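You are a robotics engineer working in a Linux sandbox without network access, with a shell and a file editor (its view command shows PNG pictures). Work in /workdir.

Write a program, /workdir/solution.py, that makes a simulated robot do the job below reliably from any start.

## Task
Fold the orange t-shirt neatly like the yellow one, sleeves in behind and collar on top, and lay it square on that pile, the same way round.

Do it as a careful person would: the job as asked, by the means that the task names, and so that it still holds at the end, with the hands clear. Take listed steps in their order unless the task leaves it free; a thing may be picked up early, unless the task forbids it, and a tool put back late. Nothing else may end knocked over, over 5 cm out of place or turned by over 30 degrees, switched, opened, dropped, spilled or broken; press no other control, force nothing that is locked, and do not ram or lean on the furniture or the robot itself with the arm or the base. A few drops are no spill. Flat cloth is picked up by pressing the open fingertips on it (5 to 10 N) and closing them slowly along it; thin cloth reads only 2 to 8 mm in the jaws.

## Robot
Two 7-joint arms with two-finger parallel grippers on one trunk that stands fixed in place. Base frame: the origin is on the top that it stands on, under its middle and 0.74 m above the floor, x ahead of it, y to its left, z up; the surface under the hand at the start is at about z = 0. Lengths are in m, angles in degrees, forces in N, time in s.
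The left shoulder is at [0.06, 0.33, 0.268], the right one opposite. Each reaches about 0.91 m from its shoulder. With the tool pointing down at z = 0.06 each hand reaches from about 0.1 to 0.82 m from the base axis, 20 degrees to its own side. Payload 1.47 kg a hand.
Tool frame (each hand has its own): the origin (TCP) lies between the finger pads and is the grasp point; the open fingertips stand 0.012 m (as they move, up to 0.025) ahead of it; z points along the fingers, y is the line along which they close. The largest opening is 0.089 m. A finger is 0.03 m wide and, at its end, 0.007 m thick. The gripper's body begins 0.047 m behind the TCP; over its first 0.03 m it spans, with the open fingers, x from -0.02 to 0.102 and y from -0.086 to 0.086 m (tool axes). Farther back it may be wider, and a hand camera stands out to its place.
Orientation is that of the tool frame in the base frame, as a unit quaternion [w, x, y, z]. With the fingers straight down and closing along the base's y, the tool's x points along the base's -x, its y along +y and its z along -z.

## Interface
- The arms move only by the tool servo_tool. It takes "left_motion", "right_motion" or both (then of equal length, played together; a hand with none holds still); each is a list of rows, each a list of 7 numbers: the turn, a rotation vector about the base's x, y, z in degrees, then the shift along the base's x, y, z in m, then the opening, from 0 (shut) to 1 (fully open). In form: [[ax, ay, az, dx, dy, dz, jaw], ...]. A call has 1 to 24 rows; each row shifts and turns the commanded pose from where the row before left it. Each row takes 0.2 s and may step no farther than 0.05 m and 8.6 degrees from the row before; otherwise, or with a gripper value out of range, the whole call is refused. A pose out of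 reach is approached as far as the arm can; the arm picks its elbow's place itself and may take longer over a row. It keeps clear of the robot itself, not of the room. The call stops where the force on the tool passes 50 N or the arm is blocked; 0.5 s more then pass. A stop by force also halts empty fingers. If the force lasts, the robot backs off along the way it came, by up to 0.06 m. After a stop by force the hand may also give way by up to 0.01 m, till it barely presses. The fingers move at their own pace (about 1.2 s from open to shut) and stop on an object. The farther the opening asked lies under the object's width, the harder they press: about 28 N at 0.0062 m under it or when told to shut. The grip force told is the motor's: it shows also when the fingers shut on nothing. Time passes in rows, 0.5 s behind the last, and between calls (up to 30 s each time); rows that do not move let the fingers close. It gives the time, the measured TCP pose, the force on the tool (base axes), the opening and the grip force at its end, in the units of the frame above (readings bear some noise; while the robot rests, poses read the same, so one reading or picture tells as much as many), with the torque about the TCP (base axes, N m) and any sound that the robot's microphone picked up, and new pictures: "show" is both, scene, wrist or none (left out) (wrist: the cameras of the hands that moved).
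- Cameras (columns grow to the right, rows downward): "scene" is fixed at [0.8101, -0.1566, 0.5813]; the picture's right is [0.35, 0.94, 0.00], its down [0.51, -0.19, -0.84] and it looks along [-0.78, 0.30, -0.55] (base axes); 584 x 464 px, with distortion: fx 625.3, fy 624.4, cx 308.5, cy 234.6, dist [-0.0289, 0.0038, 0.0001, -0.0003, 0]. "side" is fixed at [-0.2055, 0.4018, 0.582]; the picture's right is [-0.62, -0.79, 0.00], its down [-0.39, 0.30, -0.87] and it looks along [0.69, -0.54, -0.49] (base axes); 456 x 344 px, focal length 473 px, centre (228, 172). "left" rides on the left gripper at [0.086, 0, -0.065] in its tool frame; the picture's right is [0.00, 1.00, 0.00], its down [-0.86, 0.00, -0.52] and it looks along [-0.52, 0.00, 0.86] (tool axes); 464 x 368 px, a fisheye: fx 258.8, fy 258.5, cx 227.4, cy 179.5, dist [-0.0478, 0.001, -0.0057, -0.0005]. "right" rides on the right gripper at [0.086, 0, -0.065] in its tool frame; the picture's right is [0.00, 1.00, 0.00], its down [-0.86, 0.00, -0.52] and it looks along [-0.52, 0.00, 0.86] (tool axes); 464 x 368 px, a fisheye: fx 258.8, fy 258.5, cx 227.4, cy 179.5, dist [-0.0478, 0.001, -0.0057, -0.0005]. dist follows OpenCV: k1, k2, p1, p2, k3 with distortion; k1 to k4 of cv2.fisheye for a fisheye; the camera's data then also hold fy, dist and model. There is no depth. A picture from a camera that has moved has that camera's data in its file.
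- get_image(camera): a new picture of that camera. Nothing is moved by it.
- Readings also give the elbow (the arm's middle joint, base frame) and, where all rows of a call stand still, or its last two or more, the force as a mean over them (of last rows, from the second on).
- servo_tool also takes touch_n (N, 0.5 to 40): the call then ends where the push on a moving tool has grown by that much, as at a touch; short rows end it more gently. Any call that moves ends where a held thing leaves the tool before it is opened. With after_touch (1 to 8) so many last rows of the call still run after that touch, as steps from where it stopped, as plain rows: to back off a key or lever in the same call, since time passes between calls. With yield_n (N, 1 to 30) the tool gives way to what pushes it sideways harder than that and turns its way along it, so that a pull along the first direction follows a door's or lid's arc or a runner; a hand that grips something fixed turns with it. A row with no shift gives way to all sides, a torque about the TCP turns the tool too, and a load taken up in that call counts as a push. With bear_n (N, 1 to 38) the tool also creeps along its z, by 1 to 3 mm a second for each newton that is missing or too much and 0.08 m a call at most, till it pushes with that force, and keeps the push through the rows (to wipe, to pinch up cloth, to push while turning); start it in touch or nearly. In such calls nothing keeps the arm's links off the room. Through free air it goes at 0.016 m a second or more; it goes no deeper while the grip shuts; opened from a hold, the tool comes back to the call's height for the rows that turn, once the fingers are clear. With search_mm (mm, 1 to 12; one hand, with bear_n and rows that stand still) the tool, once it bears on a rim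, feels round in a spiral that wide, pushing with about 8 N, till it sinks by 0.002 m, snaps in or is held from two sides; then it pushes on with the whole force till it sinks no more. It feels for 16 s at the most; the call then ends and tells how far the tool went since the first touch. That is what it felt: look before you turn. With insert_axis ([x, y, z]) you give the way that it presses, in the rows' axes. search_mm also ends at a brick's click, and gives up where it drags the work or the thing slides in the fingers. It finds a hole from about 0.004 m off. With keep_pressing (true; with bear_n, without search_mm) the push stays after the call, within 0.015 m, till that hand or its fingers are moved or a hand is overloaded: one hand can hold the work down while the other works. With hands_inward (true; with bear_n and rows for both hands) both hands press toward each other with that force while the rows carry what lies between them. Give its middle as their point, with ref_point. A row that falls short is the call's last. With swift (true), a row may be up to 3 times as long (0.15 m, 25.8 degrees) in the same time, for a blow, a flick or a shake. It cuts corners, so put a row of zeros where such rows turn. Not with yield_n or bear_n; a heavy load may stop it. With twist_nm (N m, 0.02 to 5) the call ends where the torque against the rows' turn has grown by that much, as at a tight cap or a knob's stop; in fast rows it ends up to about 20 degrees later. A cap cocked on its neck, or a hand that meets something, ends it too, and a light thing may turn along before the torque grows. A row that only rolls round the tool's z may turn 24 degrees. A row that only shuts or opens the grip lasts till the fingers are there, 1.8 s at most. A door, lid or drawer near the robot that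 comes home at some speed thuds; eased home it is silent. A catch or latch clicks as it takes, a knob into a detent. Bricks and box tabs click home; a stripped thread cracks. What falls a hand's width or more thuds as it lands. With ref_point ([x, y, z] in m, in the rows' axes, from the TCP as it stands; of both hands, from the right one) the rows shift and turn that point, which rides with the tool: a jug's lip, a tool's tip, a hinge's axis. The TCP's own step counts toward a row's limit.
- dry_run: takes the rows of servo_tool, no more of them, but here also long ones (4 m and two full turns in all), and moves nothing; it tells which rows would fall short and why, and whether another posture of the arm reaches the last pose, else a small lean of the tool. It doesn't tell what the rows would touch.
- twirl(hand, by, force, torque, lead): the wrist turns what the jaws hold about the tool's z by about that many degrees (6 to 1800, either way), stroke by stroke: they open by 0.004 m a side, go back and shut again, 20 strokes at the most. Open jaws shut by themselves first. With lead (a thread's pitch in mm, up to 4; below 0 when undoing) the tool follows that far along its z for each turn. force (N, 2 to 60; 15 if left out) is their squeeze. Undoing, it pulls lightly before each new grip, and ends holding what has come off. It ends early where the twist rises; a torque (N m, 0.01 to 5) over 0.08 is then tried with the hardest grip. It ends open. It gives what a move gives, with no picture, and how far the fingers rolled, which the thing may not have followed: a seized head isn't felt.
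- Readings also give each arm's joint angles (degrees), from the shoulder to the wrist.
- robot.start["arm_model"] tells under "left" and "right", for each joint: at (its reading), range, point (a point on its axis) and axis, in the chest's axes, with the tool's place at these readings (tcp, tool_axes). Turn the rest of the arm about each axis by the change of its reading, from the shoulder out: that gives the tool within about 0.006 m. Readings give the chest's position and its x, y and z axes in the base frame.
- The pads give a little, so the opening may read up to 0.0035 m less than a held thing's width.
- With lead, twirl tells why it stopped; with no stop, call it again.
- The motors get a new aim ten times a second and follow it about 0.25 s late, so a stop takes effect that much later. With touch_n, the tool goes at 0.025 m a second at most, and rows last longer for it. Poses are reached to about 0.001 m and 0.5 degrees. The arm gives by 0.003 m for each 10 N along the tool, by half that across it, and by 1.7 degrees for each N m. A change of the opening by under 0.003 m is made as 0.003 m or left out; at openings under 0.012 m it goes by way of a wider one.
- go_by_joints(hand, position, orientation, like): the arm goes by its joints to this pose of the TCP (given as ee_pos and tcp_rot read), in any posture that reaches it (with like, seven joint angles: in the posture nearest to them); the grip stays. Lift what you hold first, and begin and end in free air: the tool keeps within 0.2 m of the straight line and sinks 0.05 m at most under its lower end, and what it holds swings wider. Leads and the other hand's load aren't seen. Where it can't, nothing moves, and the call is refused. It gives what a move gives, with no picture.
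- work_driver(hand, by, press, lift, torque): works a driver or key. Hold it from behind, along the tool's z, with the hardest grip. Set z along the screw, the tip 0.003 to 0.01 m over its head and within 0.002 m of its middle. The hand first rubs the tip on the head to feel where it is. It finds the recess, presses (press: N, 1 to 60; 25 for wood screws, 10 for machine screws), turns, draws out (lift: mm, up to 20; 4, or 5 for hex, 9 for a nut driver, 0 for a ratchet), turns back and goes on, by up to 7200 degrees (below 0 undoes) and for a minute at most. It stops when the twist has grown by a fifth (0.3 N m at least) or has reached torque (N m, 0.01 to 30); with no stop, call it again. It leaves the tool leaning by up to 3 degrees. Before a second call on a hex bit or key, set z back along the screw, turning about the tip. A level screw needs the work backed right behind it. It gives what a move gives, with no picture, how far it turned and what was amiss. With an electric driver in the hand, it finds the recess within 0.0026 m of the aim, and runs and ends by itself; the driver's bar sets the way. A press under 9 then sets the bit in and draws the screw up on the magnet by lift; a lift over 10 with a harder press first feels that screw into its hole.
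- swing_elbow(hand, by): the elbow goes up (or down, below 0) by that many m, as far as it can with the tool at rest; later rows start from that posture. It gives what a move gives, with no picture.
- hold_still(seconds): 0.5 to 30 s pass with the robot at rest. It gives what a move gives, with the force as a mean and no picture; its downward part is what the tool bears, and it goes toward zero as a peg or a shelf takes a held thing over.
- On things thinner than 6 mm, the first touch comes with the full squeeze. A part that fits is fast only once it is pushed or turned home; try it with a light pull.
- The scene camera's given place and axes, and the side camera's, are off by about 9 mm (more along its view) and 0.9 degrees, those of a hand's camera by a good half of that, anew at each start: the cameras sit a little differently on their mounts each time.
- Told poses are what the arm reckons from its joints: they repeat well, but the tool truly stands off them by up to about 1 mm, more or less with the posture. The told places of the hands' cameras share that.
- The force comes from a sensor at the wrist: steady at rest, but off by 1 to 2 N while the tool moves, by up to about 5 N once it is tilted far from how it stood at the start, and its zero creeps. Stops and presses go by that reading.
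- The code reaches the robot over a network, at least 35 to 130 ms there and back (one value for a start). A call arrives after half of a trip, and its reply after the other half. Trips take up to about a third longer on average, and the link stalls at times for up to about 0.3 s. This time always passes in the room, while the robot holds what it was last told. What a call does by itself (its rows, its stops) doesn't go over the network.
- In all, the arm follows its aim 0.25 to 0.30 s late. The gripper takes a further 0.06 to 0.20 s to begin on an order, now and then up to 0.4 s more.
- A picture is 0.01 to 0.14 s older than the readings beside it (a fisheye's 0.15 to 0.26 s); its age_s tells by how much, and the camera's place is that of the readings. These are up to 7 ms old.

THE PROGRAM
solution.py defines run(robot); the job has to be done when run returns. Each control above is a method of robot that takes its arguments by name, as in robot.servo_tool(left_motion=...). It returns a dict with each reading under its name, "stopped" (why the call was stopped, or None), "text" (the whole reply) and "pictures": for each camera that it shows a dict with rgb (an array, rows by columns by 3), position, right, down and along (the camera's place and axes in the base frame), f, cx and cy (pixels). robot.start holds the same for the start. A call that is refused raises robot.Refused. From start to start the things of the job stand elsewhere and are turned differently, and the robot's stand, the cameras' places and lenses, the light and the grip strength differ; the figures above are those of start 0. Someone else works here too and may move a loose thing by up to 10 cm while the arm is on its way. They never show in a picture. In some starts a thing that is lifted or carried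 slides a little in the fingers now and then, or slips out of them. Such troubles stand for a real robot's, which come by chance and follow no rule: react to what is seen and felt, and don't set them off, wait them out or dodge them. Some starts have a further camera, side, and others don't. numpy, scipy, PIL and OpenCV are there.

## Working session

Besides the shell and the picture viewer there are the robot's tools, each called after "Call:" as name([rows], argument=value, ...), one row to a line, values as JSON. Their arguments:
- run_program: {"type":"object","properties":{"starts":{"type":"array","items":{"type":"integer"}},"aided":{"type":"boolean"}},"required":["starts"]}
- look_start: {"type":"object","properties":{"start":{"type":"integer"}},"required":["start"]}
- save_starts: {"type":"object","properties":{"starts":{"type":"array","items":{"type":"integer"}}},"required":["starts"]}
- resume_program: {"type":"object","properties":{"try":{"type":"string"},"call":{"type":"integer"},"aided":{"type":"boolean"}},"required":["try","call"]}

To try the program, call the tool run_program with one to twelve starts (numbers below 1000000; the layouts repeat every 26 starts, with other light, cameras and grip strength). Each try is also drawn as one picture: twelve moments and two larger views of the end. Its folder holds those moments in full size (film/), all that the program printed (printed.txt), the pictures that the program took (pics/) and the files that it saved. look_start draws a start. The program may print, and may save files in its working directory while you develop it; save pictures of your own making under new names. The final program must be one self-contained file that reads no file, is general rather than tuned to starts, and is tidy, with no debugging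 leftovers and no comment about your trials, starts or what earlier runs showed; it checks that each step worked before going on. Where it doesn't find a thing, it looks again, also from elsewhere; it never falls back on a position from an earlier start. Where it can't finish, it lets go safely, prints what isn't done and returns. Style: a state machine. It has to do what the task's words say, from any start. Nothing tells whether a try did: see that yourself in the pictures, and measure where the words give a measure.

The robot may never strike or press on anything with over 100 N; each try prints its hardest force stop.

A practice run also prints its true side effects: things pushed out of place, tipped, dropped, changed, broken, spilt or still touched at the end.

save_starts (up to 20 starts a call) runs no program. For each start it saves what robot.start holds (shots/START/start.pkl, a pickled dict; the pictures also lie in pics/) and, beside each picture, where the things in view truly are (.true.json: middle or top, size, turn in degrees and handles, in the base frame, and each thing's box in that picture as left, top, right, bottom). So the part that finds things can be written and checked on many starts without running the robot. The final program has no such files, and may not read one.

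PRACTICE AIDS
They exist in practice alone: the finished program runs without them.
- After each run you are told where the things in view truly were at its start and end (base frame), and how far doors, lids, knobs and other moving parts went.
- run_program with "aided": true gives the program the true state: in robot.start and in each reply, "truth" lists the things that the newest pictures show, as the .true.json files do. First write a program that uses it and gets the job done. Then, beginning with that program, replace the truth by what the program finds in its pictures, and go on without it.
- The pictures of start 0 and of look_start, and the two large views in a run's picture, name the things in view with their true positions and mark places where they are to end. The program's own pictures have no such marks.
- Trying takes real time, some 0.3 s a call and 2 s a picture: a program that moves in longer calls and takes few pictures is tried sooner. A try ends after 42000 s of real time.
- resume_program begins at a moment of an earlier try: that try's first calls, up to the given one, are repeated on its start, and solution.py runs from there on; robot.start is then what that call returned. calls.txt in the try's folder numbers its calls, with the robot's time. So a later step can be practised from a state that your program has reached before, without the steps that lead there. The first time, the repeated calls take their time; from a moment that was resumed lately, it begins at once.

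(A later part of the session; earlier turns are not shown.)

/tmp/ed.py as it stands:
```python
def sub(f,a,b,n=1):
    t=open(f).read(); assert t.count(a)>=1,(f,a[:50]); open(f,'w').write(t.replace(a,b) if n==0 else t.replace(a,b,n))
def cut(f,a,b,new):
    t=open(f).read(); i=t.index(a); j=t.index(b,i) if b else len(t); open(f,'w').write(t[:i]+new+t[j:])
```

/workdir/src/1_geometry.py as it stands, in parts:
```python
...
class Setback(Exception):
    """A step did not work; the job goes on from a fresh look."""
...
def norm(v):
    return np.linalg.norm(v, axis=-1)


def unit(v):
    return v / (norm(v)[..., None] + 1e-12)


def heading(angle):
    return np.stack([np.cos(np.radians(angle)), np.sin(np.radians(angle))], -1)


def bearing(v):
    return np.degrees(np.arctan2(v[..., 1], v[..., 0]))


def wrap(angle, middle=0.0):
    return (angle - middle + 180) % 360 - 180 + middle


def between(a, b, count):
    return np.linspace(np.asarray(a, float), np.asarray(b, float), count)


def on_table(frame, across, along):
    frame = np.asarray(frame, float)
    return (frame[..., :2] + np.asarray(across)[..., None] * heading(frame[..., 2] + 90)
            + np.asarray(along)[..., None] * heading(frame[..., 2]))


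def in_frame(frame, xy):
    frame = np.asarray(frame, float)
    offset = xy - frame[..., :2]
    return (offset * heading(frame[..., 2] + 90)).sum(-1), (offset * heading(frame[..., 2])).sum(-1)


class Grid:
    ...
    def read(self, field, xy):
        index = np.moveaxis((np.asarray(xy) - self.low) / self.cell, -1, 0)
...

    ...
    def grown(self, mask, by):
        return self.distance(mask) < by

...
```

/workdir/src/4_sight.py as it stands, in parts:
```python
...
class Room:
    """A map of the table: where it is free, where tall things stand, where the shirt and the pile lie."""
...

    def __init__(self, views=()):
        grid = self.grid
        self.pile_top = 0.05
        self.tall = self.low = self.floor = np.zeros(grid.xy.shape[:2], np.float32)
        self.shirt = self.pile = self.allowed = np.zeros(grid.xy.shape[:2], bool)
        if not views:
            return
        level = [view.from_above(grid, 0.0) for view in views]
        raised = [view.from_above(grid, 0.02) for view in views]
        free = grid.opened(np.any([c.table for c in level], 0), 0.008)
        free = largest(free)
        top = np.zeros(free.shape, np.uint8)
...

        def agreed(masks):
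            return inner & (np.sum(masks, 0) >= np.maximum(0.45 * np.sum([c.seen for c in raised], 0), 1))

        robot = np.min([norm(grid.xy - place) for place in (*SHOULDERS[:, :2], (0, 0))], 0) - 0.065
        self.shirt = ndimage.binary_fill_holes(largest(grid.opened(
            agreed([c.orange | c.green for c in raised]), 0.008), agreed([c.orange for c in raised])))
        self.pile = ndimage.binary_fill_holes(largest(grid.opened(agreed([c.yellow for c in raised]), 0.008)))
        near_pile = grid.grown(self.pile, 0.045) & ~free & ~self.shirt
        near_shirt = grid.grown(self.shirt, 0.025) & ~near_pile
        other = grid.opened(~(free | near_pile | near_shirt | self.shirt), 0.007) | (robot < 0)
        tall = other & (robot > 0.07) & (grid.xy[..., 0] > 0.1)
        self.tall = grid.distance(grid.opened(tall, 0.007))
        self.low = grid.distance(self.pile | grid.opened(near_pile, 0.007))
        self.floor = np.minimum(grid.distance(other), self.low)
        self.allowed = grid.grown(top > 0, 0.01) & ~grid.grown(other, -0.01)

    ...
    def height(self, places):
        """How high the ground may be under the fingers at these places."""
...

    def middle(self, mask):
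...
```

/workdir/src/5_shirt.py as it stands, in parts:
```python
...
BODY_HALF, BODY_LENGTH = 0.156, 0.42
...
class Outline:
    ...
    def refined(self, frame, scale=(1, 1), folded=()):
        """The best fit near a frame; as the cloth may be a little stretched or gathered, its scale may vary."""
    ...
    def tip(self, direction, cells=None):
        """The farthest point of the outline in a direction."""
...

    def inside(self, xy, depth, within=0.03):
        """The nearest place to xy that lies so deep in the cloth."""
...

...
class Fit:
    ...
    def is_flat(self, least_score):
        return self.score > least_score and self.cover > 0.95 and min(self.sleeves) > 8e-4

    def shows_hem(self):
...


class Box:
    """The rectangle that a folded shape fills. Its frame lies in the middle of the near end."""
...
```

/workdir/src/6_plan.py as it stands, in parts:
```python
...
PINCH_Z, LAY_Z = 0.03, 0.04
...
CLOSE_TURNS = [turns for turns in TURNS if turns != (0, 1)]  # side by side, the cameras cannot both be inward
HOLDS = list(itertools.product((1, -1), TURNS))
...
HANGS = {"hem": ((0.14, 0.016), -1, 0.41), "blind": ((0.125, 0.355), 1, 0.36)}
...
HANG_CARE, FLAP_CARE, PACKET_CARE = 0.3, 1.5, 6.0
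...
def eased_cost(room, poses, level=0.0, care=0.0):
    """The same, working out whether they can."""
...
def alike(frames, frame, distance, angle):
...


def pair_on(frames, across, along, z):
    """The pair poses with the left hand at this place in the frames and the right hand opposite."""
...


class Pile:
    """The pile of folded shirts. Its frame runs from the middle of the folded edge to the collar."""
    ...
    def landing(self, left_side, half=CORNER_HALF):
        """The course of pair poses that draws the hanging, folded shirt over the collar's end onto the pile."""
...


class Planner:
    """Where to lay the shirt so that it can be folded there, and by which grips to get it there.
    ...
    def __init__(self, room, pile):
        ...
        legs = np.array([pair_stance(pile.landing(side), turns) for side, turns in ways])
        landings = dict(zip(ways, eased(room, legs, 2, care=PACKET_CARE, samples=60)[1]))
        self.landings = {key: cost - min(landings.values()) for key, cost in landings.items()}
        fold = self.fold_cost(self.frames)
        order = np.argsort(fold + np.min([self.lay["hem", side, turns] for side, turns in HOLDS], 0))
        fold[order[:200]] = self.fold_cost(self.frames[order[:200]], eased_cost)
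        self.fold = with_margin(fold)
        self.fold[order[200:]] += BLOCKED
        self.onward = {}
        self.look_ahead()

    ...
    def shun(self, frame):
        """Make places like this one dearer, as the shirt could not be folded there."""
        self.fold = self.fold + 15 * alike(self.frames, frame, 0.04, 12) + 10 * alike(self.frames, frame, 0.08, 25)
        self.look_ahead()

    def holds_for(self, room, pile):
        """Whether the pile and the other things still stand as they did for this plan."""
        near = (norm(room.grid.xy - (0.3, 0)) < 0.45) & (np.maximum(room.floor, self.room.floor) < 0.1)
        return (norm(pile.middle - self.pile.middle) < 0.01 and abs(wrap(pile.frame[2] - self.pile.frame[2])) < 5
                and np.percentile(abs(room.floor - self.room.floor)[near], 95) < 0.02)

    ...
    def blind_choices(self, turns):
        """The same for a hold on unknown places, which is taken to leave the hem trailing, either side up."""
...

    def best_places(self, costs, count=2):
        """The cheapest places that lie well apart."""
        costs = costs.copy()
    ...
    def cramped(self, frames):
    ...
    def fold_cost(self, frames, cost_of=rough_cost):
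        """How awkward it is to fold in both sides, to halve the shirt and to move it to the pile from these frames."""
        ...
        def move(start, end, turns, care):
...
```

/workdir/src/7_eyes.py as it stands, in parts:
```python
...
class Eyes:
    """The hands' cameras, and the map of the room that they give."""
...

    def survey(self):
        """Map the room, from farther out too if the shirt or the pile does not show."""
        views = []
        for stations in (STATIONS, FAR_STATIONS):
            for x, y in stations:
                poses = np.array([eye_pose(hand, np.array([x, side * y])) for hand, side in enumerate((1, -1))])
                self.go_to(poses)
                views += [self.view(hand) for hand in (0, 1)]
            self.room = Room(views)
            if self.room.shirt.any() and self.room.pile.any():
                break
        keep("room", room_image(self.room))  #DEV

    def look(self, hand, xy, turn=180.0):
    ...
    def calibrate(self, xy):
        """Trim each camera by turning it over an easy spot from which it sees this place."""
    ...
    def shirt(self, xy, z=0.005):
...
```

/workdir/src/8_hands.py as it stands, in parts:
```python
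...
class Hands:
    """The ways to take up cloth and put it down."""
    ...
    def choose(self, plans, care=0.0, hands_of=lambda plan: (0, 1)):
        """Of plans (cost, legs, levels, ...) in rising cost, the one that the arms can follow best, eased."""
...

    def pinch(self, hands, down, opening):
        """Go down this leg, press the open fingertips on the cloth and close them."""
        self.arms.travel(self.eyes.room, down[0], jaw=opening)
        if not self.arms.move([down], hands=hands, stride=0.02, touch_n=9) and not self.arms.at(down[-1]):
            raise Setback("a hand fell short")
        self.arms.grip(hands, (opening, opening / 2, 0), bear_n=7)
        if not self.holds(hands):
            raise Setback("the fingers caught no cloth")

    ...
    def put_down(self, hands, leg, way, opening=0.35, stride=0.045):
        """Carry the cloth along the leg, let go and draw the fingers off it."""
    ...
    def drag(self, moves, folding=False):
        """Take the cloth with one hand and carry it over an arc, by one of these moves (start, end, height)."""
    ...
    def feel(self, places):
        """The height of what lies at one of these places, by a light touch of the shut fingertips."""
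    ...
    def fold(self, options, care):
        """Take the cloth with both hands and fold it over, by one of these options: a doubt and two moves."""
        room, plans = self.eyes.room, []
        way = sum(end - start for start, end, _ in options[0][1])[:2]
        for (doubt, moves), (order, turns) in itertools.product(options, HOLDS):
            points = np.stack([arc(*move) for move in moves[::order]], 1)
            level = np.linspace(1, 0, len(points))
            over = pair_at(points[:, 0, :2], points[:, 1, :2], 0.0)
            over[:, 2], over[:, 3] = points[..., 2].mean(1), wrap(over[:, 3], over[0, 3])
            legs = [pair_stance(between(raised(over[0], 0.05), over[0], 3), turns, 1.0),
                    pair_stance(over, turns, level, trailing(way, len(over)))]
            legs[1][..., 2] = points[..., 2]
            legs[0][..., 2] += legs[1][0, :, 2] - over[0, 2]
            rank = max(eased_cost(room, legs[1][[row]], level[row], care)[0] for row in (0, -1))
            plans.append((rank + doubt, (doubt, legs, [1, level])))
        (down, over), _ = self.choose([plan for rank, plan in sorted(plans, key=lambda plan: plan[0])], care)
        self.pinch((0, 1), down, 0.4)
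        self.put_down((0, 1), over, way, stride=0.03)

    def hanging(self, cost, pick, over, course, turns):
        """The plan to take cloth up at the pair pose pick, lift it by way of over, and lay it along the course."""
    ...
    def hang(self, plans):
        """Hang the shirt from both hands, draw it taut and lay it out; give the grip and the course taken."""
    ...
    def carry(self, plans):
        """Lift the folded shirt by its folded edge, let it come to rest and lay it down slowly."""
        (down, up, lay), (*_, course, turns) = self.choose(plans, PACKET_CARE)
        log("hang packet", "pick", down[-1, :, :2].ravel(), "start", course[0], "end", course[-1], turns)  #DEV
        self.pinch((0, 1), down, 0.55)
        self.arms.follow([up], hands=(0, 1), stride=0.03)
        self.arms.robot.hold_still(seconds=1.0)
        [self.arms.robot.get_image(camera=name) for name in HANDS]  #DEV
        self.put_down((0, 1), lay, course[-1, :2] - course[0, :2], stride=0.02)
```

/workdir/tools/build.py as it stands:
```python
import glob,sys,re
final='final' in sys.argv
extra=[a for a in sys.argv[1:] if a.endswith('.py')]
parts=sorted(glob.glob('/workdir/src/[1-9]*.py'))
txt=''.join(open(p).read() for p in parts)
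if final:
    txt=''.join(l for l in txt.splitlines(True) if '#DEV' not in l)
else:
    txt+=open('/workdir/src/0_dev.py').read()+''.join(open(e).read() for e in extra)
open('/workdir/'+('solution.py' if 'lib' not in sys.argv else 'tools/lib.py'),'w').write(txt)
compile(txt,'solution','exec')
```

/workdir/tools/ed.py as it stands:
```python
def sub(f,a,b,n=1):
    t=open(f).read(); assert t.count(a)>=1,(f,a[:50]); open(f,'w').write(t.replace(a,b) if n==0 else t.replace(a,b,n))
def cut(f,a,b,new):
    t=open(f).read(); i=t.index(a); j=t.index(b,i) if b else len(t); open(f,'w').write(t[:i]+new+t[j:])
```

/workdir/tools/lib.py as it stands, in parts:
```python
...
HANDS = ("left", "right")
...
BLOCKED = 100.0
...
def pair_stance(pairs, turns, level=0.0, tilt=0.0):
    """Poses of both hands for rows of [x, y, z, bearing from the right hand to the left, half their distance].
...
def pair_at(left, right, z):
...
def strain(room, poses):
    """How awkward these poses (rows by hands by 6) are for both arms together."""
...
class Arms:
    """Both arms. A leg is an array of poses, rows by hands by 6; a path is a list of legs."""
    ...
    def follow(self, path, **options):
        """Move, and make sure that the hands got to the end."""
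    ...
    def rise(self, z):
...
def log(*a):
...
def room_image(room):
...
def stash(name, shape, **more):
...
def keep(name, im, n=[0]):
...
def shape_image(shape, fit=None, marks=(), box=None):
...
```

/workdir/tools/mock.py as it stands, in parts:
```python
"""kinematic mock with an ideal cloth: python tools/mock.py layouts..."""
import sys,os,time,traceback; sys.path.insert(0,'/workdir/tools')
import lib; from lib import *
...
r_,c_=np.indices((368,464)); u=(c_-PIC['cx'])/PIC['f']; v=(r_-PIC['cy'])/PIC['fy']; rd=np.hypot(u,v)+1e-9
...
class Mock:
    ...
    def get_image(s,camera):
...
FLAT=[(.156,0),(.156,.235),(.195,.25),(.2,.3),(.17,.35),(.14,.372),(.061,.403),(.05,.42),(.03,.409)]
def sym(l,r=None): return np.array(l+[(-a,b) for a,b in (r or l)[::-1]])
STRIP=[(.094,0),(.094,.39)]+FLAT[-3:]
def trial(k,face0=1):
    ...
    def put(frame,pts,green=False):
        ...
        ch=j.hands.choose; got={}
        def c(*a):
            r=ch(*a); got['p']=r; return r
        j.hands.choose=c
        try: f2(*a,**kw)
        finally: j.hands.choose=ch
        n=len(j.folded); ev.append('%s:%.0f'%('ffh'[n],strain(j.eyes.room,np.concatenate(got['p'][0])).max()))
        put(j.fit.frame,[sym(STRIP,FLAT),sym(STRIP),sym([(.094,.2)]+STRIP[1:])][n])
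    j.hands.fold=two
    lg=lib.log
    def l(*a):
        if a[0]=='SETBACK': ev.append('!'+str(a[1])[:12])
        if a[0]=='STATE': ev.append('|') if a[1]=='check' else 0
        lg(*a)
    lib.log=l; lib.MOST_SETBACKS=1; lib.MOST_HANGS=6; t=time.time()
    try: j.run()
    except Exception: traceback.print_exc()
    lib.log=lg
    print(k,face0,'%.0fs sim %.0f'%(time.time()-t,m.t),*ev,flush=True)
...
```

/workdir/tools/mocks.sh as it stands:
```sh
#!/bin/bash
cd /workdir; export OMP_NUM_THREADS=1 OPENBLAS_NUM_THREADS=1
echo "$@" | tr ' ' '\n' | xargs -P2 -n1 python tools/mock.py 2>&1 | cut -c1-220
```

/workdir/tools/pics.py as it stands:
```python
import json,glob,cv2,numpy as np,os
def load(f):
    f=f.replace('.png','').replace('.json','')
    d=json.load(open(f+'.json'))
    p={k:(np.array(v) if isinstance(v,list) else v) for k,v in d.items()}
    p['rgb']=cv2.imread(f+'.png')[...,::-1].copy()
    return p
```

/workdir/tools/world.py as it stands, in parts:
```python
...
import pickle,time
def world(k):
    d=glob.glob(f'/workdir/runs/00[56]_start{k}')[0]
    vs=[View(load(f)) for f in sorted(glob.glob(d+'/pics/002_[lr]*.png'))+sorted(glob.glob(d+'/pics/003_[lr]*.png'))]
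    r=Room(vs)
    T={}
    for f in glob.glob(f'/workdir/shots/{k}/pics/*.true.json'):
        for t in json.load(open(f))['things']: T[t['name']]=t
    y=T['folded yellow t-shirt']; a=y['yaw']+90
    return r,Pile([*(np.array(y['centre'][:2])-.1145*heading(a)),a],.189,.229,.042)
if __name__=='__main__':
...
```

```bash
cd /workdir && cat > /tmp/e22b.py <<'EOF'
import sys; sys.path.insert(0,'tools')
from ed import *
H='src/8_hands.py'
cut(H,"            rank = max(eased_cost","        self.pinch((0, 1), down, 0.4)\n        self.put_down((0, 1), over, way, stride=0.03)",'''            plans.append((doubt, legs, [1, level]))
        (down, over), _ = self.choose(self.ranked(plans, care), care)
''')
sub(H,"    def pinch(",'''    def ranked(self, plans, care):
        """Plans in the order of their costs and of the burdens where they take up the cloth and put it down."""
        ends = [eased_cost(self.eyes.room, np.array([plan[1][leg][-1] for plan in plans]), level, care)
                for leg, level in ((0, 1.0), (-1, 0.0))]
        return [plans[index] for index in np.argsort(np.maximum(*ends) + [plan[0] for plan in plans])]

    def pinch(''')
sub(H,"self.choose(plans, PACKET_CARE)","self.choose(self.ranked(plans, PACKET_CARE), PACKET_CARE)")
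sub(H,"        [self.arms.robot.get_image(camera=name) for name in HANDS]  #DEV\n","")

S='src/4_sight.py'
sub(S,"    def __init__(self, views=()):","    def __init__(self, views=(), known_pile=None):")
sub(S,"        self.pile_top = 0.05\n","        self.pile_top, self.pile_covered = known_pile.top if known_pile else 0.05, False\n")
sub(S,"        near_pile = grid.grown","""        if known_pile:
            outside = known_pile.outside(grid.xy)
            self.pile_covered = outside[self.shirt].min(initial=1) < 0.005 and outside[self.pile].max(initial=0) < 0.035
            self.pile = outside < 0 if self.pile_covered else self.pile
        near_pile = grid.grown""")
E='src/7_eyes.py'
sub(E,"    def survey(self):","    def survey(self, known_pile=None):")
sub(E,"self.room = Room(views)","self.room = Room(views, known_pile)")
sub(E,"""            if self.room.shirt.any() and self.room.pile.any():
                break
        keep("room", room_image(self.room))  #DEV
""","""            keep("room", room_image(self.room)) if x > 0.4 else 0  #DEV
            if self.room.shirt.any() and self.room.pile.any():
                return
        raise Setback("the shirt or the pile is not to be seen")
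""")
P='src/6_plan.py'
sub(P,"        self.onward = {}\n","        self.onward, self.shunned = {}, np.zeros((0, 3))\n")
sub(P,"        self.fold = self.fold + 15 *","        self.shunned = np.r_[self.shunned, [frame]]\n        self.fold = self.fold + 15 *")
sub(P,"    def holds_for(",'''    def suits(self, frame):
        """Whether a shirt that lies flat in this frame can be folded there."""
        return not alike(self.shunned, frame, 0.02, 6).any() and self.fold_cost(frame, eased_cost)[0] < BLOCKED

    def holds_for(''')
EOF
python /tmp/e22b.py; cat > src/9_job.py <<'EOF'


# --------------------------------------------------------------------------------------- the job

MOST_HANGS = 5
MOST_SETBACKS = 4
MOST_LANDINGS = 1
HEM_SLACK, SLEEVE_SLACK = 0.002, 0.016  # how far short of its mirror image a corner or a sleeve is put down


class Job:
    """A state machine: each state checks what the last one left, does one step and names the state to follow."""

    def __init__(self, robot):
        self.arms = Arms(robot)
        self.eyes = Eyes(self.arms)
        self.hands = Hands(self.arms, self.eyes)
        self.pile = self.pile_top = self.planner = self.shape = self.fit = self.crease = None
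        self.history = []  # the grips of the hangs since the shirt was last in disorder
        self.laid = None  # the direction in which the last hang should have left it
        self.folded = []  # its sides that are folded in
        self.hangs = self.landings = self.setbacks = self.snags = 0
        self.undone = "the shirt is not folded and not on the pile"
        self.random = np.random.default_rng(1)

    def prepare(self):
        """Find the shirt and the pile, and trim the cameras."""
        self.arms.rise(0.38)
        self.eyes.survey()
        room = self.eyes.room
        self.eyes.calibrate((room.middle(room.shirt) + room.middle(room.pile)) / 2)
        return self.gauge

    def gauge(self):
        """Feel how high the pile is."""
        self.eyes.survey()
        room = self.eyes.room
        places = room.grid.xy[room.grid.grown(room.pile, -0.05)]
        if not len(places):
            raise Setback("the pile is not to be seen")
        self.pile_top = self.hands.feel(places[::len(places) // 6 + 1])
        log("felt", self.pile_top)  #DEV
        if self.pile_top < 0.008:
            raise Setback("the pile was not where it had been seen")
        return self.inspect

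    def take_stock(self):
        """Map the room anew, and measure the pile unless the shirt covers it where it stood."""
        self.eyes.survey(self.pile)
        if not self.eyes.room.pile_covered:
            self.pile = self.eyes.pile(self.pile_top)

    def inspect(self):
        """Tell whether the shirt lies flat and face down, at a place where it can be folded."""
        self.take_stock()
        room = self.eyes.room
        if not (self.planner and self.planner.holds_for(room, self.pile)):
            self.planner = Planner(room, self.pile)
        self.shape = self.eyes.shirt(room.middle(room.shirt), 0.005 + room.height(room.middle(room.shirt)))
        self.fit = fit = self.shape.fit(self.laid)
        keep("look", shape_image(self.shape, fit))  #DEV
        stash("look", self.shape, fit=(fit.frame, fit.scale), room={k: v.astype(np.float16) if getattr(v, "dtype", 0) == np.float32 else v for k, v in vars(self.eyes.room).items()}, pile=(self.pile.frame, self.pile.width, self.pile.length))  #DEV
        log("fit", fit.frame, fit.scale, fit.score, fit.cover, np.array(fit.sleeves) * 1e4, "print", self.shape.shows_print, np.array([v for k, v in sorted(fit.parts.items())]).round(1), "foldcost", self.planner.fold_cost(fit.frame, eased_cost)[0])  #DEV
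        if self.lies_flat() and not self.shape.shows_print and self.planner.suits(fit.frame):
            self.folded, self.history, self.laid = [], [], None
            return self.fold_side
        if self.hangs >= MOST_HANGS:
            return None
        return self.spread if self.snags < 2 else self.fetch

    def lies_flat(self):
        return self.fit.is_flat(max(0.83 - 0.02 * self.history.count("hem"), 0.74))

    def grips(self):
        """Pairs of places to hang the shirt by: the kind of grip, the places, and a doubt."""
        shape, fit = self.shape, self.fit
        in_vain = 0 if self.lies_flat() else len(list(itertools.takewhile("hem".__eq__, self.history[::-1])))
        across, along = HANGS["hem"][0]
        if fit.shows_hem() or fit.score > 0.55 and fit.cover > 0.8:
            corners = on_table(fit.frame, np.array([1, -1]) * across * fit.scale[0], along)
            yield "hem", [shape.inside(corner, 0.013) for corner in corners], 12 * in_vain
            if self.lies_flat() and not self.snags:
                return
        elif self.history[-1:] == ["blind"]:
            yield "hem", [shape.inside(shape.tip(heading(self.laid + turn)), 0.013) for turn in (135, -135)], 0
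        tips = [shape.inside(corner, 0.015) for corner in shape.corners()]
        pairs = sorted(itertools.combinations(tips, 2), key=lambda pair: -norm(pair[0] - pair[1]))
        for rank, (a, b) in enumerate(pairs[:4 + 3 * self.snags]):
            yield "blind", [a, b], 30 + 5 * rank

    def hang_plans(self):
        """Ways to hang and lay the shirt, the most promising first."""
        room, planner, face = self.eyes.room, self.planner, -1 if self.shape.shows_print else 1
        options = []
        for (grip, places, doubt), (side, turns) in itertools.product(self.grips(), HOLDS):
            pick = pair_at(*places[::side], PINCH_Z + room.height(places))
            strained = eased_cost(room, pair_stance(pick, turns, 1.0), 1.0, HANG_CARE)[0]
            if pick[4] < 0.06 or strained >= BLOCKED:
                continue
            doubt += strained + 200 * room.height(places) + self.random.uniform(0, 8 * self.snags)
            sides, choices = (((side * face, -side * face), planner.choices(side * face, turns)) if grip == "hem"
                              else ((1, -1), planner.blind_choices(turns)))
            for laid_side, costs in zip(sides, choices):
                options += [(doubt + costs[place], grip, pick, laid_side, turns, planner.frames[place])
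                            for place in planner.best_places(costs)]
        for cost, grip, pick, side, turns, frame in sorted(options, key=lambda option: option[0]):
            course = planner.course(frame, grip, side)
            over = np.r_[(2 * pick[:2] + course[0, :2]) / 3, course[0, 2], (2 * pick[3] + course[0, 3]) / 3, pick[4]]
            yield *self.hands.hanging(cost, pick, over, course, turns), grip

    def spread(self):
        """Hang the shirt from both hands and lay it out again."""
        grip, course = self.hands.hang(self.hang_plans())
        self.history, self.laid = self.history + [grip], bearing(HANGS[grip][1] * (course[-1] - course[0])[:2])
        self.hangs, self.snags = self.hangs + 1, 0
        return self.inspect

    def fetch(self):
        """Where both hands cannot get at the shirt, pull it to the roomiest place with one."""
        shape, room, frames = self.shape, self.eyes.room, self.planner.frames
        if not len(frames):
            raise Setback("there is no room to spread the shirt")
        middles = on_table(frames, 0, 0.21)
        goal = middles[np.argmin(self.planner.cramped(frames) + 20 * norm(middles - (0.38, 0)))]
        tips = [shape.inside(corner, 0.015) for corner in shape.corners()]
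        start = max(tips, key=lambda tip: min(room.grid.read(room.floor, tip), 0.1) + self.random.uniform(0, 0.03))
        self.hangs, self.snags, self.history, self.laid = self.hangs + 1, 0, [], None
        self.hands.drag([(np.r_[start, PINCH_Z + room.height(start)], np.r_[goal + 0.1 * unit(goal - start), 0.06], 0.3)])
        return self.inspect

    def side_shows(self, side):
        """Look at the spread shirt again, and tell whether the sleeve on this side still lies out."""
        self.shape = self.eyes.shirt(on_table(self.fit.frame, 0, 0.21))
        self.fit = fit = self.shape.refined(self.fit.frame, self.fit.scale, self.folded)
        log("side", fit.frame, fit.scale, fit.score, np.array(fit.sleeves) * 1e4, "extents", [[round(1000 * self.shape.reach(fit.frame, s, u - 0.01, u + 0.01)) for u in (0.02, 0.08, 0.14, 0.2, 0.26, 0.32, 0.36)] for s in (1, -1)], in_frame(fit.frame, self.shape.rim)[1].min(), in_frame(fit.frame, self.shape.rim)[1].max())  #DEV
        keep("flap", shape_image(self.shape, fit))  #DEV
        stash("flap", self.shape, fit=(fit.frame, fit.scale))  #DEV
        return fit.score > 0.5 and self.shape.reach(fit.frame, side, 0.25, 0.33) > BODY_HALF - 0.01

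    def inward(self, side, place, slack):
        """The move that takes the cloth at a place over the line along which this side is to be folded."""
        start = self.shape.inside(place, 0.013)
        across, along = in_frame(self.fit.frame, start)
        end = on_table(self.fit.frame, side * (self.pile.width + slack) - across, along)
        log("flap", side, across, along, "to", in_frame(self.fit.frame, end)[0])  #DEV
        return np.r_[start, PINCH_Z + self.eyes.room.height(start)], np.r_[end, LAY_Z + 0.002], 0.38 * norm(end - start)

    def sleeve_moves(self, side):
        """Moves that fold the sleeve in, each with a doubt: the farther from its end the grip, the greater."""
        frame, rim = self.fit.frame, self.shape.rim
        along = in_frame(frame, rim)[1]
        cuff = self.shape.tip(heading(frame[2] + side * 80), rim[(along > 0.25) & (along < 0.33)])
        return [(doubt, self.inward(side, on_table([*cuff, frame[2]], -side * back, aside), SLEEVE_SLACK))
                for back, aside, doubt in ((0, 0, 0), (0, 0.025, 5), (0, -0.025, 5), (0.035, 0, 12))]

    def fold_side(self):
        """Take a corner of the hem and the sleeve above it, and fold that side over onto the back."""
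        side = -self.folded[0] if self.folded else 1
        if not self.side_shows(side):
            return self.inspect
        reach = self.shape.reach(self.fit.frame, side, 0.01, 0.05)
        if reach < BODY_HALF - 0.025:
            return self.inspect
        corner = self.inward(side, on_table(self.fit.frame, side * (reach - 0.014), 0.02), HEM_SLACK)
        try:
            self.hands.fold([(doubt, [corner, sleeve]) for doubt, sleeve in self.sleeve_moves(side)], FLAP_CARE)
        except OutOfReach:
            self.hands.drag([corner], folding=True)
            self.folded.append(side)
            return self.fold_sleeve
        self.folded.append(side)
        return self.halve if len(self.folded) == 2 else self.fold_side

    def fold_sleeve(self):
        """Where there is no room for both hands, one folds the sleeve in after the corner."""
        side = self.folded[-1]
        if not self.side_shows(side):
            return self.inspect
        self.hands.drag([move for _, move in self.sleeve_moves(side)[:3]], folding=True)
        return self.halve if len(self.folded) == 2 else self.fold_side

    def halve(self):
        """Fold the hem up to the shoulders."""
        shape = self.eyes.shirt(on_table(self.fit.frame, 0, 0.21), 0.01)
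        box = Box(shape, self.fit.frame[2])
        length = box.length + box.proud[0]
        log("strip", box.frame, box.width, box.length, box.fill, box.proud, "extents", [[round(1000 * shape.reach(self.fit.frame, s, u - 0.01, u + 0.01)) for u in (0.02, 0.08, 0.14, 0.2, 0.26, 0.32, 0.36)] for s in (1, -1)])  #DEV
        keep("strip", shape_image(shape, box=box))  #DEV
        stash("strip", shape, fit=(self.fit.frame, self.fit.scale))  #DEV
        if not self.promising(box, BODY_LENGTH):
            return self.inspect
        crease = length - self.pile.length - 0.008
        across = np.array([side * max(shape.reach(box.frame, side, 0.01, 0.04) - 0.016, 0.062) for side in (1, -1)])
        starts, ends = (on_table(box.frame, across, along) for along in (0.014, min(2 * crease - 0.014, length - 0.035)))
        self.hands.fold([(0, [(np.r_[start, PINCH_Z + 0.002], np.r_[end, 0.05], 0.135) for start, end in zip(starts, ends)])],
                        PACKET_CARE / 2)
        self.crease = np.r_[on_table(box.frame, 0, crease), box.frame[2]]
        return self.stack

    def promising(self, box, length):
        """Whether a partly folded shirt, meant to be this long, can still turn out neat."""
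        return (-0.045 < box.width - self.pile.width < 0.03 and abs(box.length - length) < 0.045
                and box.proud[1:].max() < 0.03 and box.fill > 0.9)

    def stack(self):
        """Take the folded shirt by its folded edge and turn it over onto the pile."""
        self.take_stock()
        shape = self.eyes.shirt(on_table(self.crease, 0, 0.11), 0.012)
        box = Box(shape, self.crease[2])
        log("packet", box.frame, box.width, box.length, box.fill, box.proud)  #DEV
        keep("packet", shape_image(shape, box=box))  #DEV
        stash("packet", shape, frame=self.crease)  #DEV
        if not self.promising(box, self.pile.length):
            return self.inspect
        half, plans = max(box.width / 2 - 0.016, 0.062), []
        for side, turns in itertools.product((1, -1), CLOSE_TURNS):
            pick = pair_on(box.frame, side * half, 0.016, PINCH_Z + 0.006)
            course = self.pile.landing(-side, half)
            plans.append(self.hands.hanging(0, pick, pair_on(box.frame, side * half, 0.09, course[0, 2]), course, turns))
        self.hands.carry(plans)
        self.landings += 1
        return self.check

    def check(self):
        """Measure the shirt against the pile under it; if it is not neat, begin again."""
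        pile = self.pile
        shape = self.eyes.shirt(pile.middle, pile.top + 0.01)
        box = Box(shape, pile.frame[2])
        across, along = in_frame(pile.frame, shape.rim)
        beyond = np.array([along.max() - pile.length, across.max() - pile.width / 2, -along.min(), -across.min() - pile.width / 2])
        motif = np.array(in_frame(box.frame, shape.print_cells if shape.shows_print else shape.cells))
        flaws = {"it stands out over the pile": beyond.max() > 0.014,
                 "it lies short of the pile's edge": (beyond - np.maximum(box.proud - pile.box.proud, 0)).min() < -0.022,
                 "its size is not the pile's": abs(beyond[:2] + beyond[2:]).max() > 0.021,
                 "a part of it sticks out": (box.proud - (0.004, 0, 0, 0)).max() > 0.014,
                 "it is not square": abs(wrap(box.frame[2] - pile.frame[2])) > 5 or box.fill < 0.95,
                 "its collar is not on top in the middle": (not shape.shows_print or motif[1].mean() > 0.08
                                                            or abs(motif[0].min() + motif[0].max()) > 0.04)}
        self.undone = "; ".join(flaw for flaw, found in flaws.items() if found)
        log("result", np.array(in_frame(self.pile.frame, box.frame[:2])), wrap(box.frame[2] - self.pile.frame[2]), box.width, box.length, box.fill, box.proud, "beyond", beyond, "motif", (motif[0].min() + motif[0].max()) / 2, motif[1].mean(), self.undone or "NEAT")  #DEV
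        keep("result", shape_image(shape, box=self.pile))  #DEV
        stash("result", shape, pile=dict(frame=pile.frame, width=pile.width, length=pile.length))  #DEV
        if not self.undone or self.landings >= MOST_LANDINGS:
            return None
        self.undone = "the shirt is not folded and not on the pile"
        return self.inspect

    def let_go(self):
        """Lower what the hands hold, open them and lift them clear."""
        arms = self.arms
        shut = [hand for hand in (0, 1) if arms.jaws[hand] < 0.05]
        if shut:
            low = arms.poses.copy()
            low[shut, 2] = np.minimum(low[shut, 2], 0.1)
            leg = between(arms.poses, low, 12)
            arms.move([leg[:max(np.cumprod(strain(self.eyes.room, leg) < 2 * BLOCKED).sum(), 1)]])
            arms.grip(shut, (0.4, 0.4))
        arms.rise(0.14)

    def after_setback(self, state, setback):
        """The state to go on with. A step that looks before it acts is tried again, unless it is out of reach."""
        self.let_go()
        self.setbacks += 1
        if self.setbacks > MOST_SETBACKS:
            self.undone += f" ({setback})"
            return None
        if state in (self.spread, self.fetch):
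            self.snags += 1
            return self.inspect
        if state in (self.fold_side, self.fold_sleeve, self.halve, self.stack) and isinstance(setback, OutOfReach):
            self.planner.shun(self.fit.frame)
            return self.inspect
        return state

    def run(self):
        state = self.prepare
        while state:
            log("STATE", state.__name__, self.arms.reading["time_s"])  #DEV
            try:
                state = state()
            except Setback as setback:
                log("SETBACK", setback)  #DEV
                state = self.after_setback(state, setback)
        print("Not done: " + self.undone if self.undone else "The shirt lies folded on the pile.")


def run(robot):
    Job(robot).run()
EOF
python - <<'EOF'
import sys; sys.path.insert(0,'/workdir/tools')
from ed import *
import os; os.chdir('/workdir')
sub('src/5_shirt.py',"return self.score > least_score and self.cover > 0.95 and min(self.sleeves) > 8e-4","return self.score > least_score and self.cover > 0.95 and min(self.sleeves) > 8e-4 and self.scale[1] > 0.96")
sub('tools/world.py',"return r,Pile([*(np.array(y['centre'][:2])-.1145*heading(a)),a],.189,.229,.042)","return r,mkpile([*(np.array(y['centre'][:2])-.1145*heading(a)),a],.189,.229,.042)")
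sub('tools/world.py',"def world(k):","""class FakeBox:
    def __init__(s,*a): s.a=a; s.proud=np.array([.009,.003,.003,.003])
    def bounds(s): return s.a
def mkpile(f,w,l,top=.042): return Pile(FakeBox(np.array(f,float),w,l),top)
def world(k):""")
sub('tools/mock.py',"    j.hands.fold=two\n","""    j.hands.fold=two
    dr=j.hands.drag
    def one(moves,folding=False):
        dr(moves,folding); ev.append('1' if folding else 'fetch')
        if folding:
            u=in_frame(j.fit.frame,moves[0][0][:2])[1]; n=len(j.folded)
            PART=[(.094,0),(.156,.2)]+FLAT[1:]
            put(j.fit.frame,[sym(PART,FLAT),sym(STRIP,PART)][n] if u<.1 else [sym(STRIP,FLAT),sym(STRIP)][n-1])
    j.hands.drag=one
""")
sub('tools/mock.py',"ev.append('|') if a[1]=='check' else 0","ev.append('|') if a[1]=='check' else 0")
sub('tools/mock.py',"lib.MOST_SETBACKS=1","lib.MOST_SETBACKS=3; lib.print=lambda *a:0")
EOF
grep -h '^fit' runs/020_start*/log.txt | awk '$0~/print False/' | cut -c1-110 | awk '{print}' | sed 's/^fit \[[^]]*\]//' | sort -k3 | awk '{print}' | grep -E '\] 0\.(8|9)' | cut -c1-50
python tools/build.py lib && timeout 560 tools/mocks.sh 0 1 7 22 14 4 5 19
```

```text
 [1.028 1.024] 0.808 0.97 [38.72 33.52] print Fals
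 [0.981 0.924] 0.81 0.964 [53.2  32.32] print Fals
 [0.977 1.044] 0.815 0.958 [62.36  1.56] print Fal
 [0.99  1.011] 0.817 0.955 [56.24 30.16] print Fal
 [1.001 1.038] 0.847 0.973 [46.72 51.24] print Fal
 [0.973 1.006] 0.857 0.974 [51.12 43.24] print Fal
 [1.015 1.015] 0.86 0.977 [40.44 38.08] print Fals
 [1.003 0.984] 0.876 0.975 [15.24 20.44] print Fal
 [1.032 1.023] 0.882 0.979 [38.92 41.52] print Fal
 [0.987 1.027] 0.884 0.977 [32.84 25.28] print Fal
 [1.014 1.009] 0.884 0.979 [33.16 35.36] print Fal
 [1.013 0.998] 0.905 0.978 [39.32 39.68] print Fal
 [1.019 1.027] 0.912 0.981 [39.72 41.92] print Fal
 [0.995 0.97 ] 0.87 0.972 [42.76 38.28] print Fals
Traceback (most recent call last):
  File "/workdir/tools/mock.py", line 116, in trial
    try: j.run()
         ~~~~~^^
  File "/workdir/tools/lib.py", line 1637, in run
    log("STATE", state.__name__, self.arms.reading["time_s"])  #DEV
    ~~~^^^^^^^^^^^^^^^^^^^^^^^^^^^^^^^^^^^^^^^^^^^^^^^^^^^^^^
  File "/workdir/tools/mock.py", line 114, in l
    lg(*a)
    ~~^^^^
  File "/workdir/tools/lib.py", line 1652, in log
    print(*[round(float(x), 3) if isinstance(x, (float, np.floating)) else x for x in a], file=f)
    ~~~~~^^^^^^^^^^^^^^^^^^^^^^^^^^^^^^^^^^^^^^^^^^^^^^^^^^^^^^^^^^^^^^^^^^^^^^^^^^^^^^^^^^^^^^^^
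TypeError: trial.<locals>.<lambda>() got an unexpected keyword argument 'file'
1 1 0s sim 0
Traceback (most recent call last):
  File "/workdir/tools/mock.py", line 116, in trial
    try: j.run()
         ~~~~~^^
  File "/workdir/tools/lib.py", line 1637, in run
    log("STATE", state.__name__, self.arms.reading["time_s"])  #DEV
    ~~~^^^^^^^^^^^^^^^^^^^^^^^^^^^^^^^^^^^^^^^^^^^^^^^^^^^^^^
  File "/workdir/tools/mock.py", line 114, in l
    lg(*a)
    ~~^^^^
  File "/workdir/tools/lib.py", line 1652, in log
    print(*[round(float(x), 3) if isinstance(x, (float, np.floating)) else x for x in a], file=f)
    ~~~~~^^^^^^^^^^^^^^^^^^^^^^^^^^^^^^^^^^^^^^^^^^^^^^^^^^^^^^^^^^^^^^^^^^^^^^^^^^^^^^^^^^^^^^^^
TypeError: trial.<locals>.<lambda>() got an unexpected keyword argument 'file'
0 1 0s sim 0
Traceback (most recent call last):
  File "/workdir/tools/mock.py", line 116, in trial
    try: j.run()
         ~~~~~^^
  File "/workdir/tools/lib.py", line 1637, in run
    log("STATE", state.__name__, self.arms.reading["time_s"])  #DEV
    ~~~^^^^^^^^^^^^^^^^^^^^^^^^^^^^^^^^^^^^^^^^^^^^^^^^^^^^^^
  File "/workdir/tools/mock.py", line 114, in l
    lg(*a)
    ~~^^^^
  File "/workdir/tools/lib.py", line 1652, in log
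    print(*[round(float(x), 3) if isinstance(x, (float, np.floating)) else x for x in a], file=f)
    ~~~~~^^^^^^^^^^^^^^^^^^^^^^^^^^^^^^^^^^^^^^^^^^^^^^^^^^^^^^^^^^^^^^^^^^^^^^^^^^^^^^^^^^^^^^^^
TypeError: trial.<locals>.<lambda>() got an unexpected keyword argument 'file'
22 1 0s sim 0
Traceback (most recent call last):
  File "/workdir/tools/mock.py", line 116, in trial
    try: j.run()
         ~~~~~^^
  File "/workdir/tools/lib.py", line 1637, in run
    log("STATE", state.__name__, self.arms.reading["time_s"])  #DEV
    ~~~^^^^^^^^^^^^^^^^^^^^^^^^^^^^^^^^^^^^^^^^^^^^^^^^^^^^^^
  File "/workdir/tools/mock.py", line 114, in l
    lg(*a)
    ~~^^^^
  File "/workdir/tools/lib.py", line 1652, in log
    print(*[round(float(x), 3) if isinstance(x, (float, np.floating)) else x for x in a], file=f)
    ~~~~~^^^^^^^^^^^^^^^^^^^^^^^^^^^^^^^^^^^^^^^^^^^^^^^^^^^^^^^^^^^^^^^^^^^^^^^^^^^^^^^^^^^^^^^^
TypeError: trial.<locals>.<lambda>() got an unexpected keyword argument 'file'
7 1 0s sim 0
Traceback (most recent call last):
  File "/workdir/tools/mock.py", line 116, in trial
    try: j.run()
         ~~~~~^^
  File "/workdir/tools/lib.py", line 1637, in run
    log("STATE", state.__name__, self.arms.reading["time_s"])  #DEV
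    ~~~^^^^^^^^^^^^^^^^^^^^^^^^^^^^^^^^^^^^^^^^^^^^^^^^^^^^^^
  File "/workdir/tools/mock.py", line 114, in l
    lg(*a)
    ~~^^^^
  File "/workdir/tools/lib.py", line 1652, in log
    print(*[round(float(x), 3) if isinstance(x, (float, np.floating)) else x for x in a], file=f)
    ~~~~~^^^^^^^^^^^^^^^^^^^^^^^^^^^^^^^^^^^^^^^^^^^^^^^^^^^^^^^^^^^^^^^^^^^^^^^^^^^^^^^^^^^^^^^^
TypeError: trial.<locals>.<lambda>() got an unexpected keyword argument 'file'
4 1 0s sim 0
Traceback (most recent call last):
  File "/workdir/tools/mock.py", line 116, in trial
    try: j.run()
         ~~~~~^^
  File "/workdir/tools/lib.py", line 1637, in run
    log("STATE", state.__name__, self.arms.reading["time_s"])  #DEV
    ~~~^^^^^^^^^^^^^^^^^^^^^^^^^^^^^^^^^^^^^^^^^^^^^^^^^^^^^^
  File "/workdir/tools/mock.py", line 114, in l
    lg(*a)
    ~~^^^^
  File "/workdir/tools/lib.py", line 1652, in log
    print(*[round(float(x), 3) if isinstance(x, (float, np.floating)) else x for x in a], file=f)
    ~~~~~^^^^^^^^^^^^^^^^^^^^^^^^^^^^^^^^^^^^^^^^^^^^^^^^^^^^^^^^^^^^^^^^^^^^^^^^^^^^^^^^^^^^^^^^
TypeError: trial.<locals>.<lambda>() got an unexpected keyword argument 'file'
14 1 0s sim 0
Traceback (most recent call last):
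  File "/workdir/tools/mock.py", line 116, in trial
    try: j.run()
         ~~~~~^^
  File "/workdir/tools/lib.py", line 1637, in run
    log("STATE", state.__name__, self.arms.reading["time_s"])  #DEV
    ~~~^^^^^^^^^^^^^^^^^^^^^^^^^^^^^^^^^^^^^^^^^^^^^^^^^^^^^^
  File "/workdir/tools/mock.py", line 114, in l
    lg(*a)
    ~~^^^^
  File "/workdir/tools/lib.py", line 1652, in log
    print(*[round(float(x), 3) if isinstance(x, (float, np.floating)) else x for x in a], file=f)
    ~~~~~^^^^^^^^^^^^^^^^^^^^^^^^^^^^^^^^^^^^^^^^^^^^^^^^^^^^^^^^^^^^^^^^^^^^^^^^^^^^^^^^^^^^^^^^
TypeError: trial.<locals>.<lambda>() got an unexpected keyword argument 'file'
5 1 0s sim 0
Traceback (most recent call last):
  File "/workdir/tools/mock.py", line 116, in trial
    try: j.run()
         ~~~~~^^
  File "/workdir/tools/lib.py", line 1637, in run
    log("STATE", state.__name__, self.arms.reading["time_s"])  #DEV
    ~~~^^^^^^^^^^^^^^^^^^^^^^^^^^^^^^^^^^^^^^^^^^^^^^^^^^^^^^
  File "/workdir/tools/mock.py", line 114, in l
    lg(*a)
    ~~^^^^
  File "/workdir/tools/lib.py", line 1652, in log
    print(*[round(float(x), 3) if isinstance(x, (float, np.floating)) else x for x in a], file=f)
    ~~~~~^^^^^^^^^^^^^^^^^^^^^^^^^^^^^^^^^^^^^^^^^^^^^^^^^^^^^^^^^^^^^^^^^^^^^^^^^^^^^^^^^^^^^^^^
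TypeError: trial.<locals>.<lambda>() got an unexpected keyword argument 'file'
19 1 0s sim 0
```

```bash
cd /workdir && python - <<'EOF'
import sys; sys.path.insert(0,'/workdir/tools')
from ed import *
sub('tools/mock.py',"; lib.print=lambda *a:0","")
sub('tools/mocks.sh',"| cut -c1-220","| grep -v '^Not done' | tail -n 40 | cut -c1-220")
J='src/9_job.py'
sub(J,"""        self.shape = self.eyes.shirt(room.middle(room.shirt), 0.005 + room.height(room.middle(room.shirt)))
""","""        before, middle = self.shape, room.middle(room.shirt)
        self.shape = self.eyes.shirt(middle, 0.005 + room.height(middle))
        if self.snags and before and norm(self.shape.middle - before.middle) > 0.03:
            self.history, self.laid = [], None
""")
EOF
python tools/build.py lib && timeout 560 tools/mocks.sh 0 1 7 22 14 4 5 19
```

```text
0 1 21s sim 178 b105:1 h150:1 f:1 f:1 h:2 p:1/0.0 |
1 1 35s sim 228 b90:6 h15:2 1 1 f:0 h:7 p:5/2.8 |
7 1 26s sim 235 b90:2 h15:1 h30:2 f:1 f:2 h:1 p:1/0.1 |
14 1 31s sim 228 b120:2 b120:2 h120:2 h120:2 h120:2 h120:2
22 1 46s sim 79 !the arms can !the arms can fetch !the arms can !the arms can
4 1 42s sim 433 b150:0 h165:1 f:1 f:1 h:1 !the arms can b150:0 h150:1 f:1 f:1 h:2 !the arms can b150:0 f:1 f:1 h:0 !the arms can b150:0
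5 1 44s sim 235 b90:1 h90:1 h105:1 1 1 f:0 h:1 p:3/0.1 |
19 1 33s sim 215 b105:2 h30:3 f:1 f:2 h:6 p:3/0.5 |
```

```bash
cd /workdir && python tools/build.py
```

```text
(no output)
```

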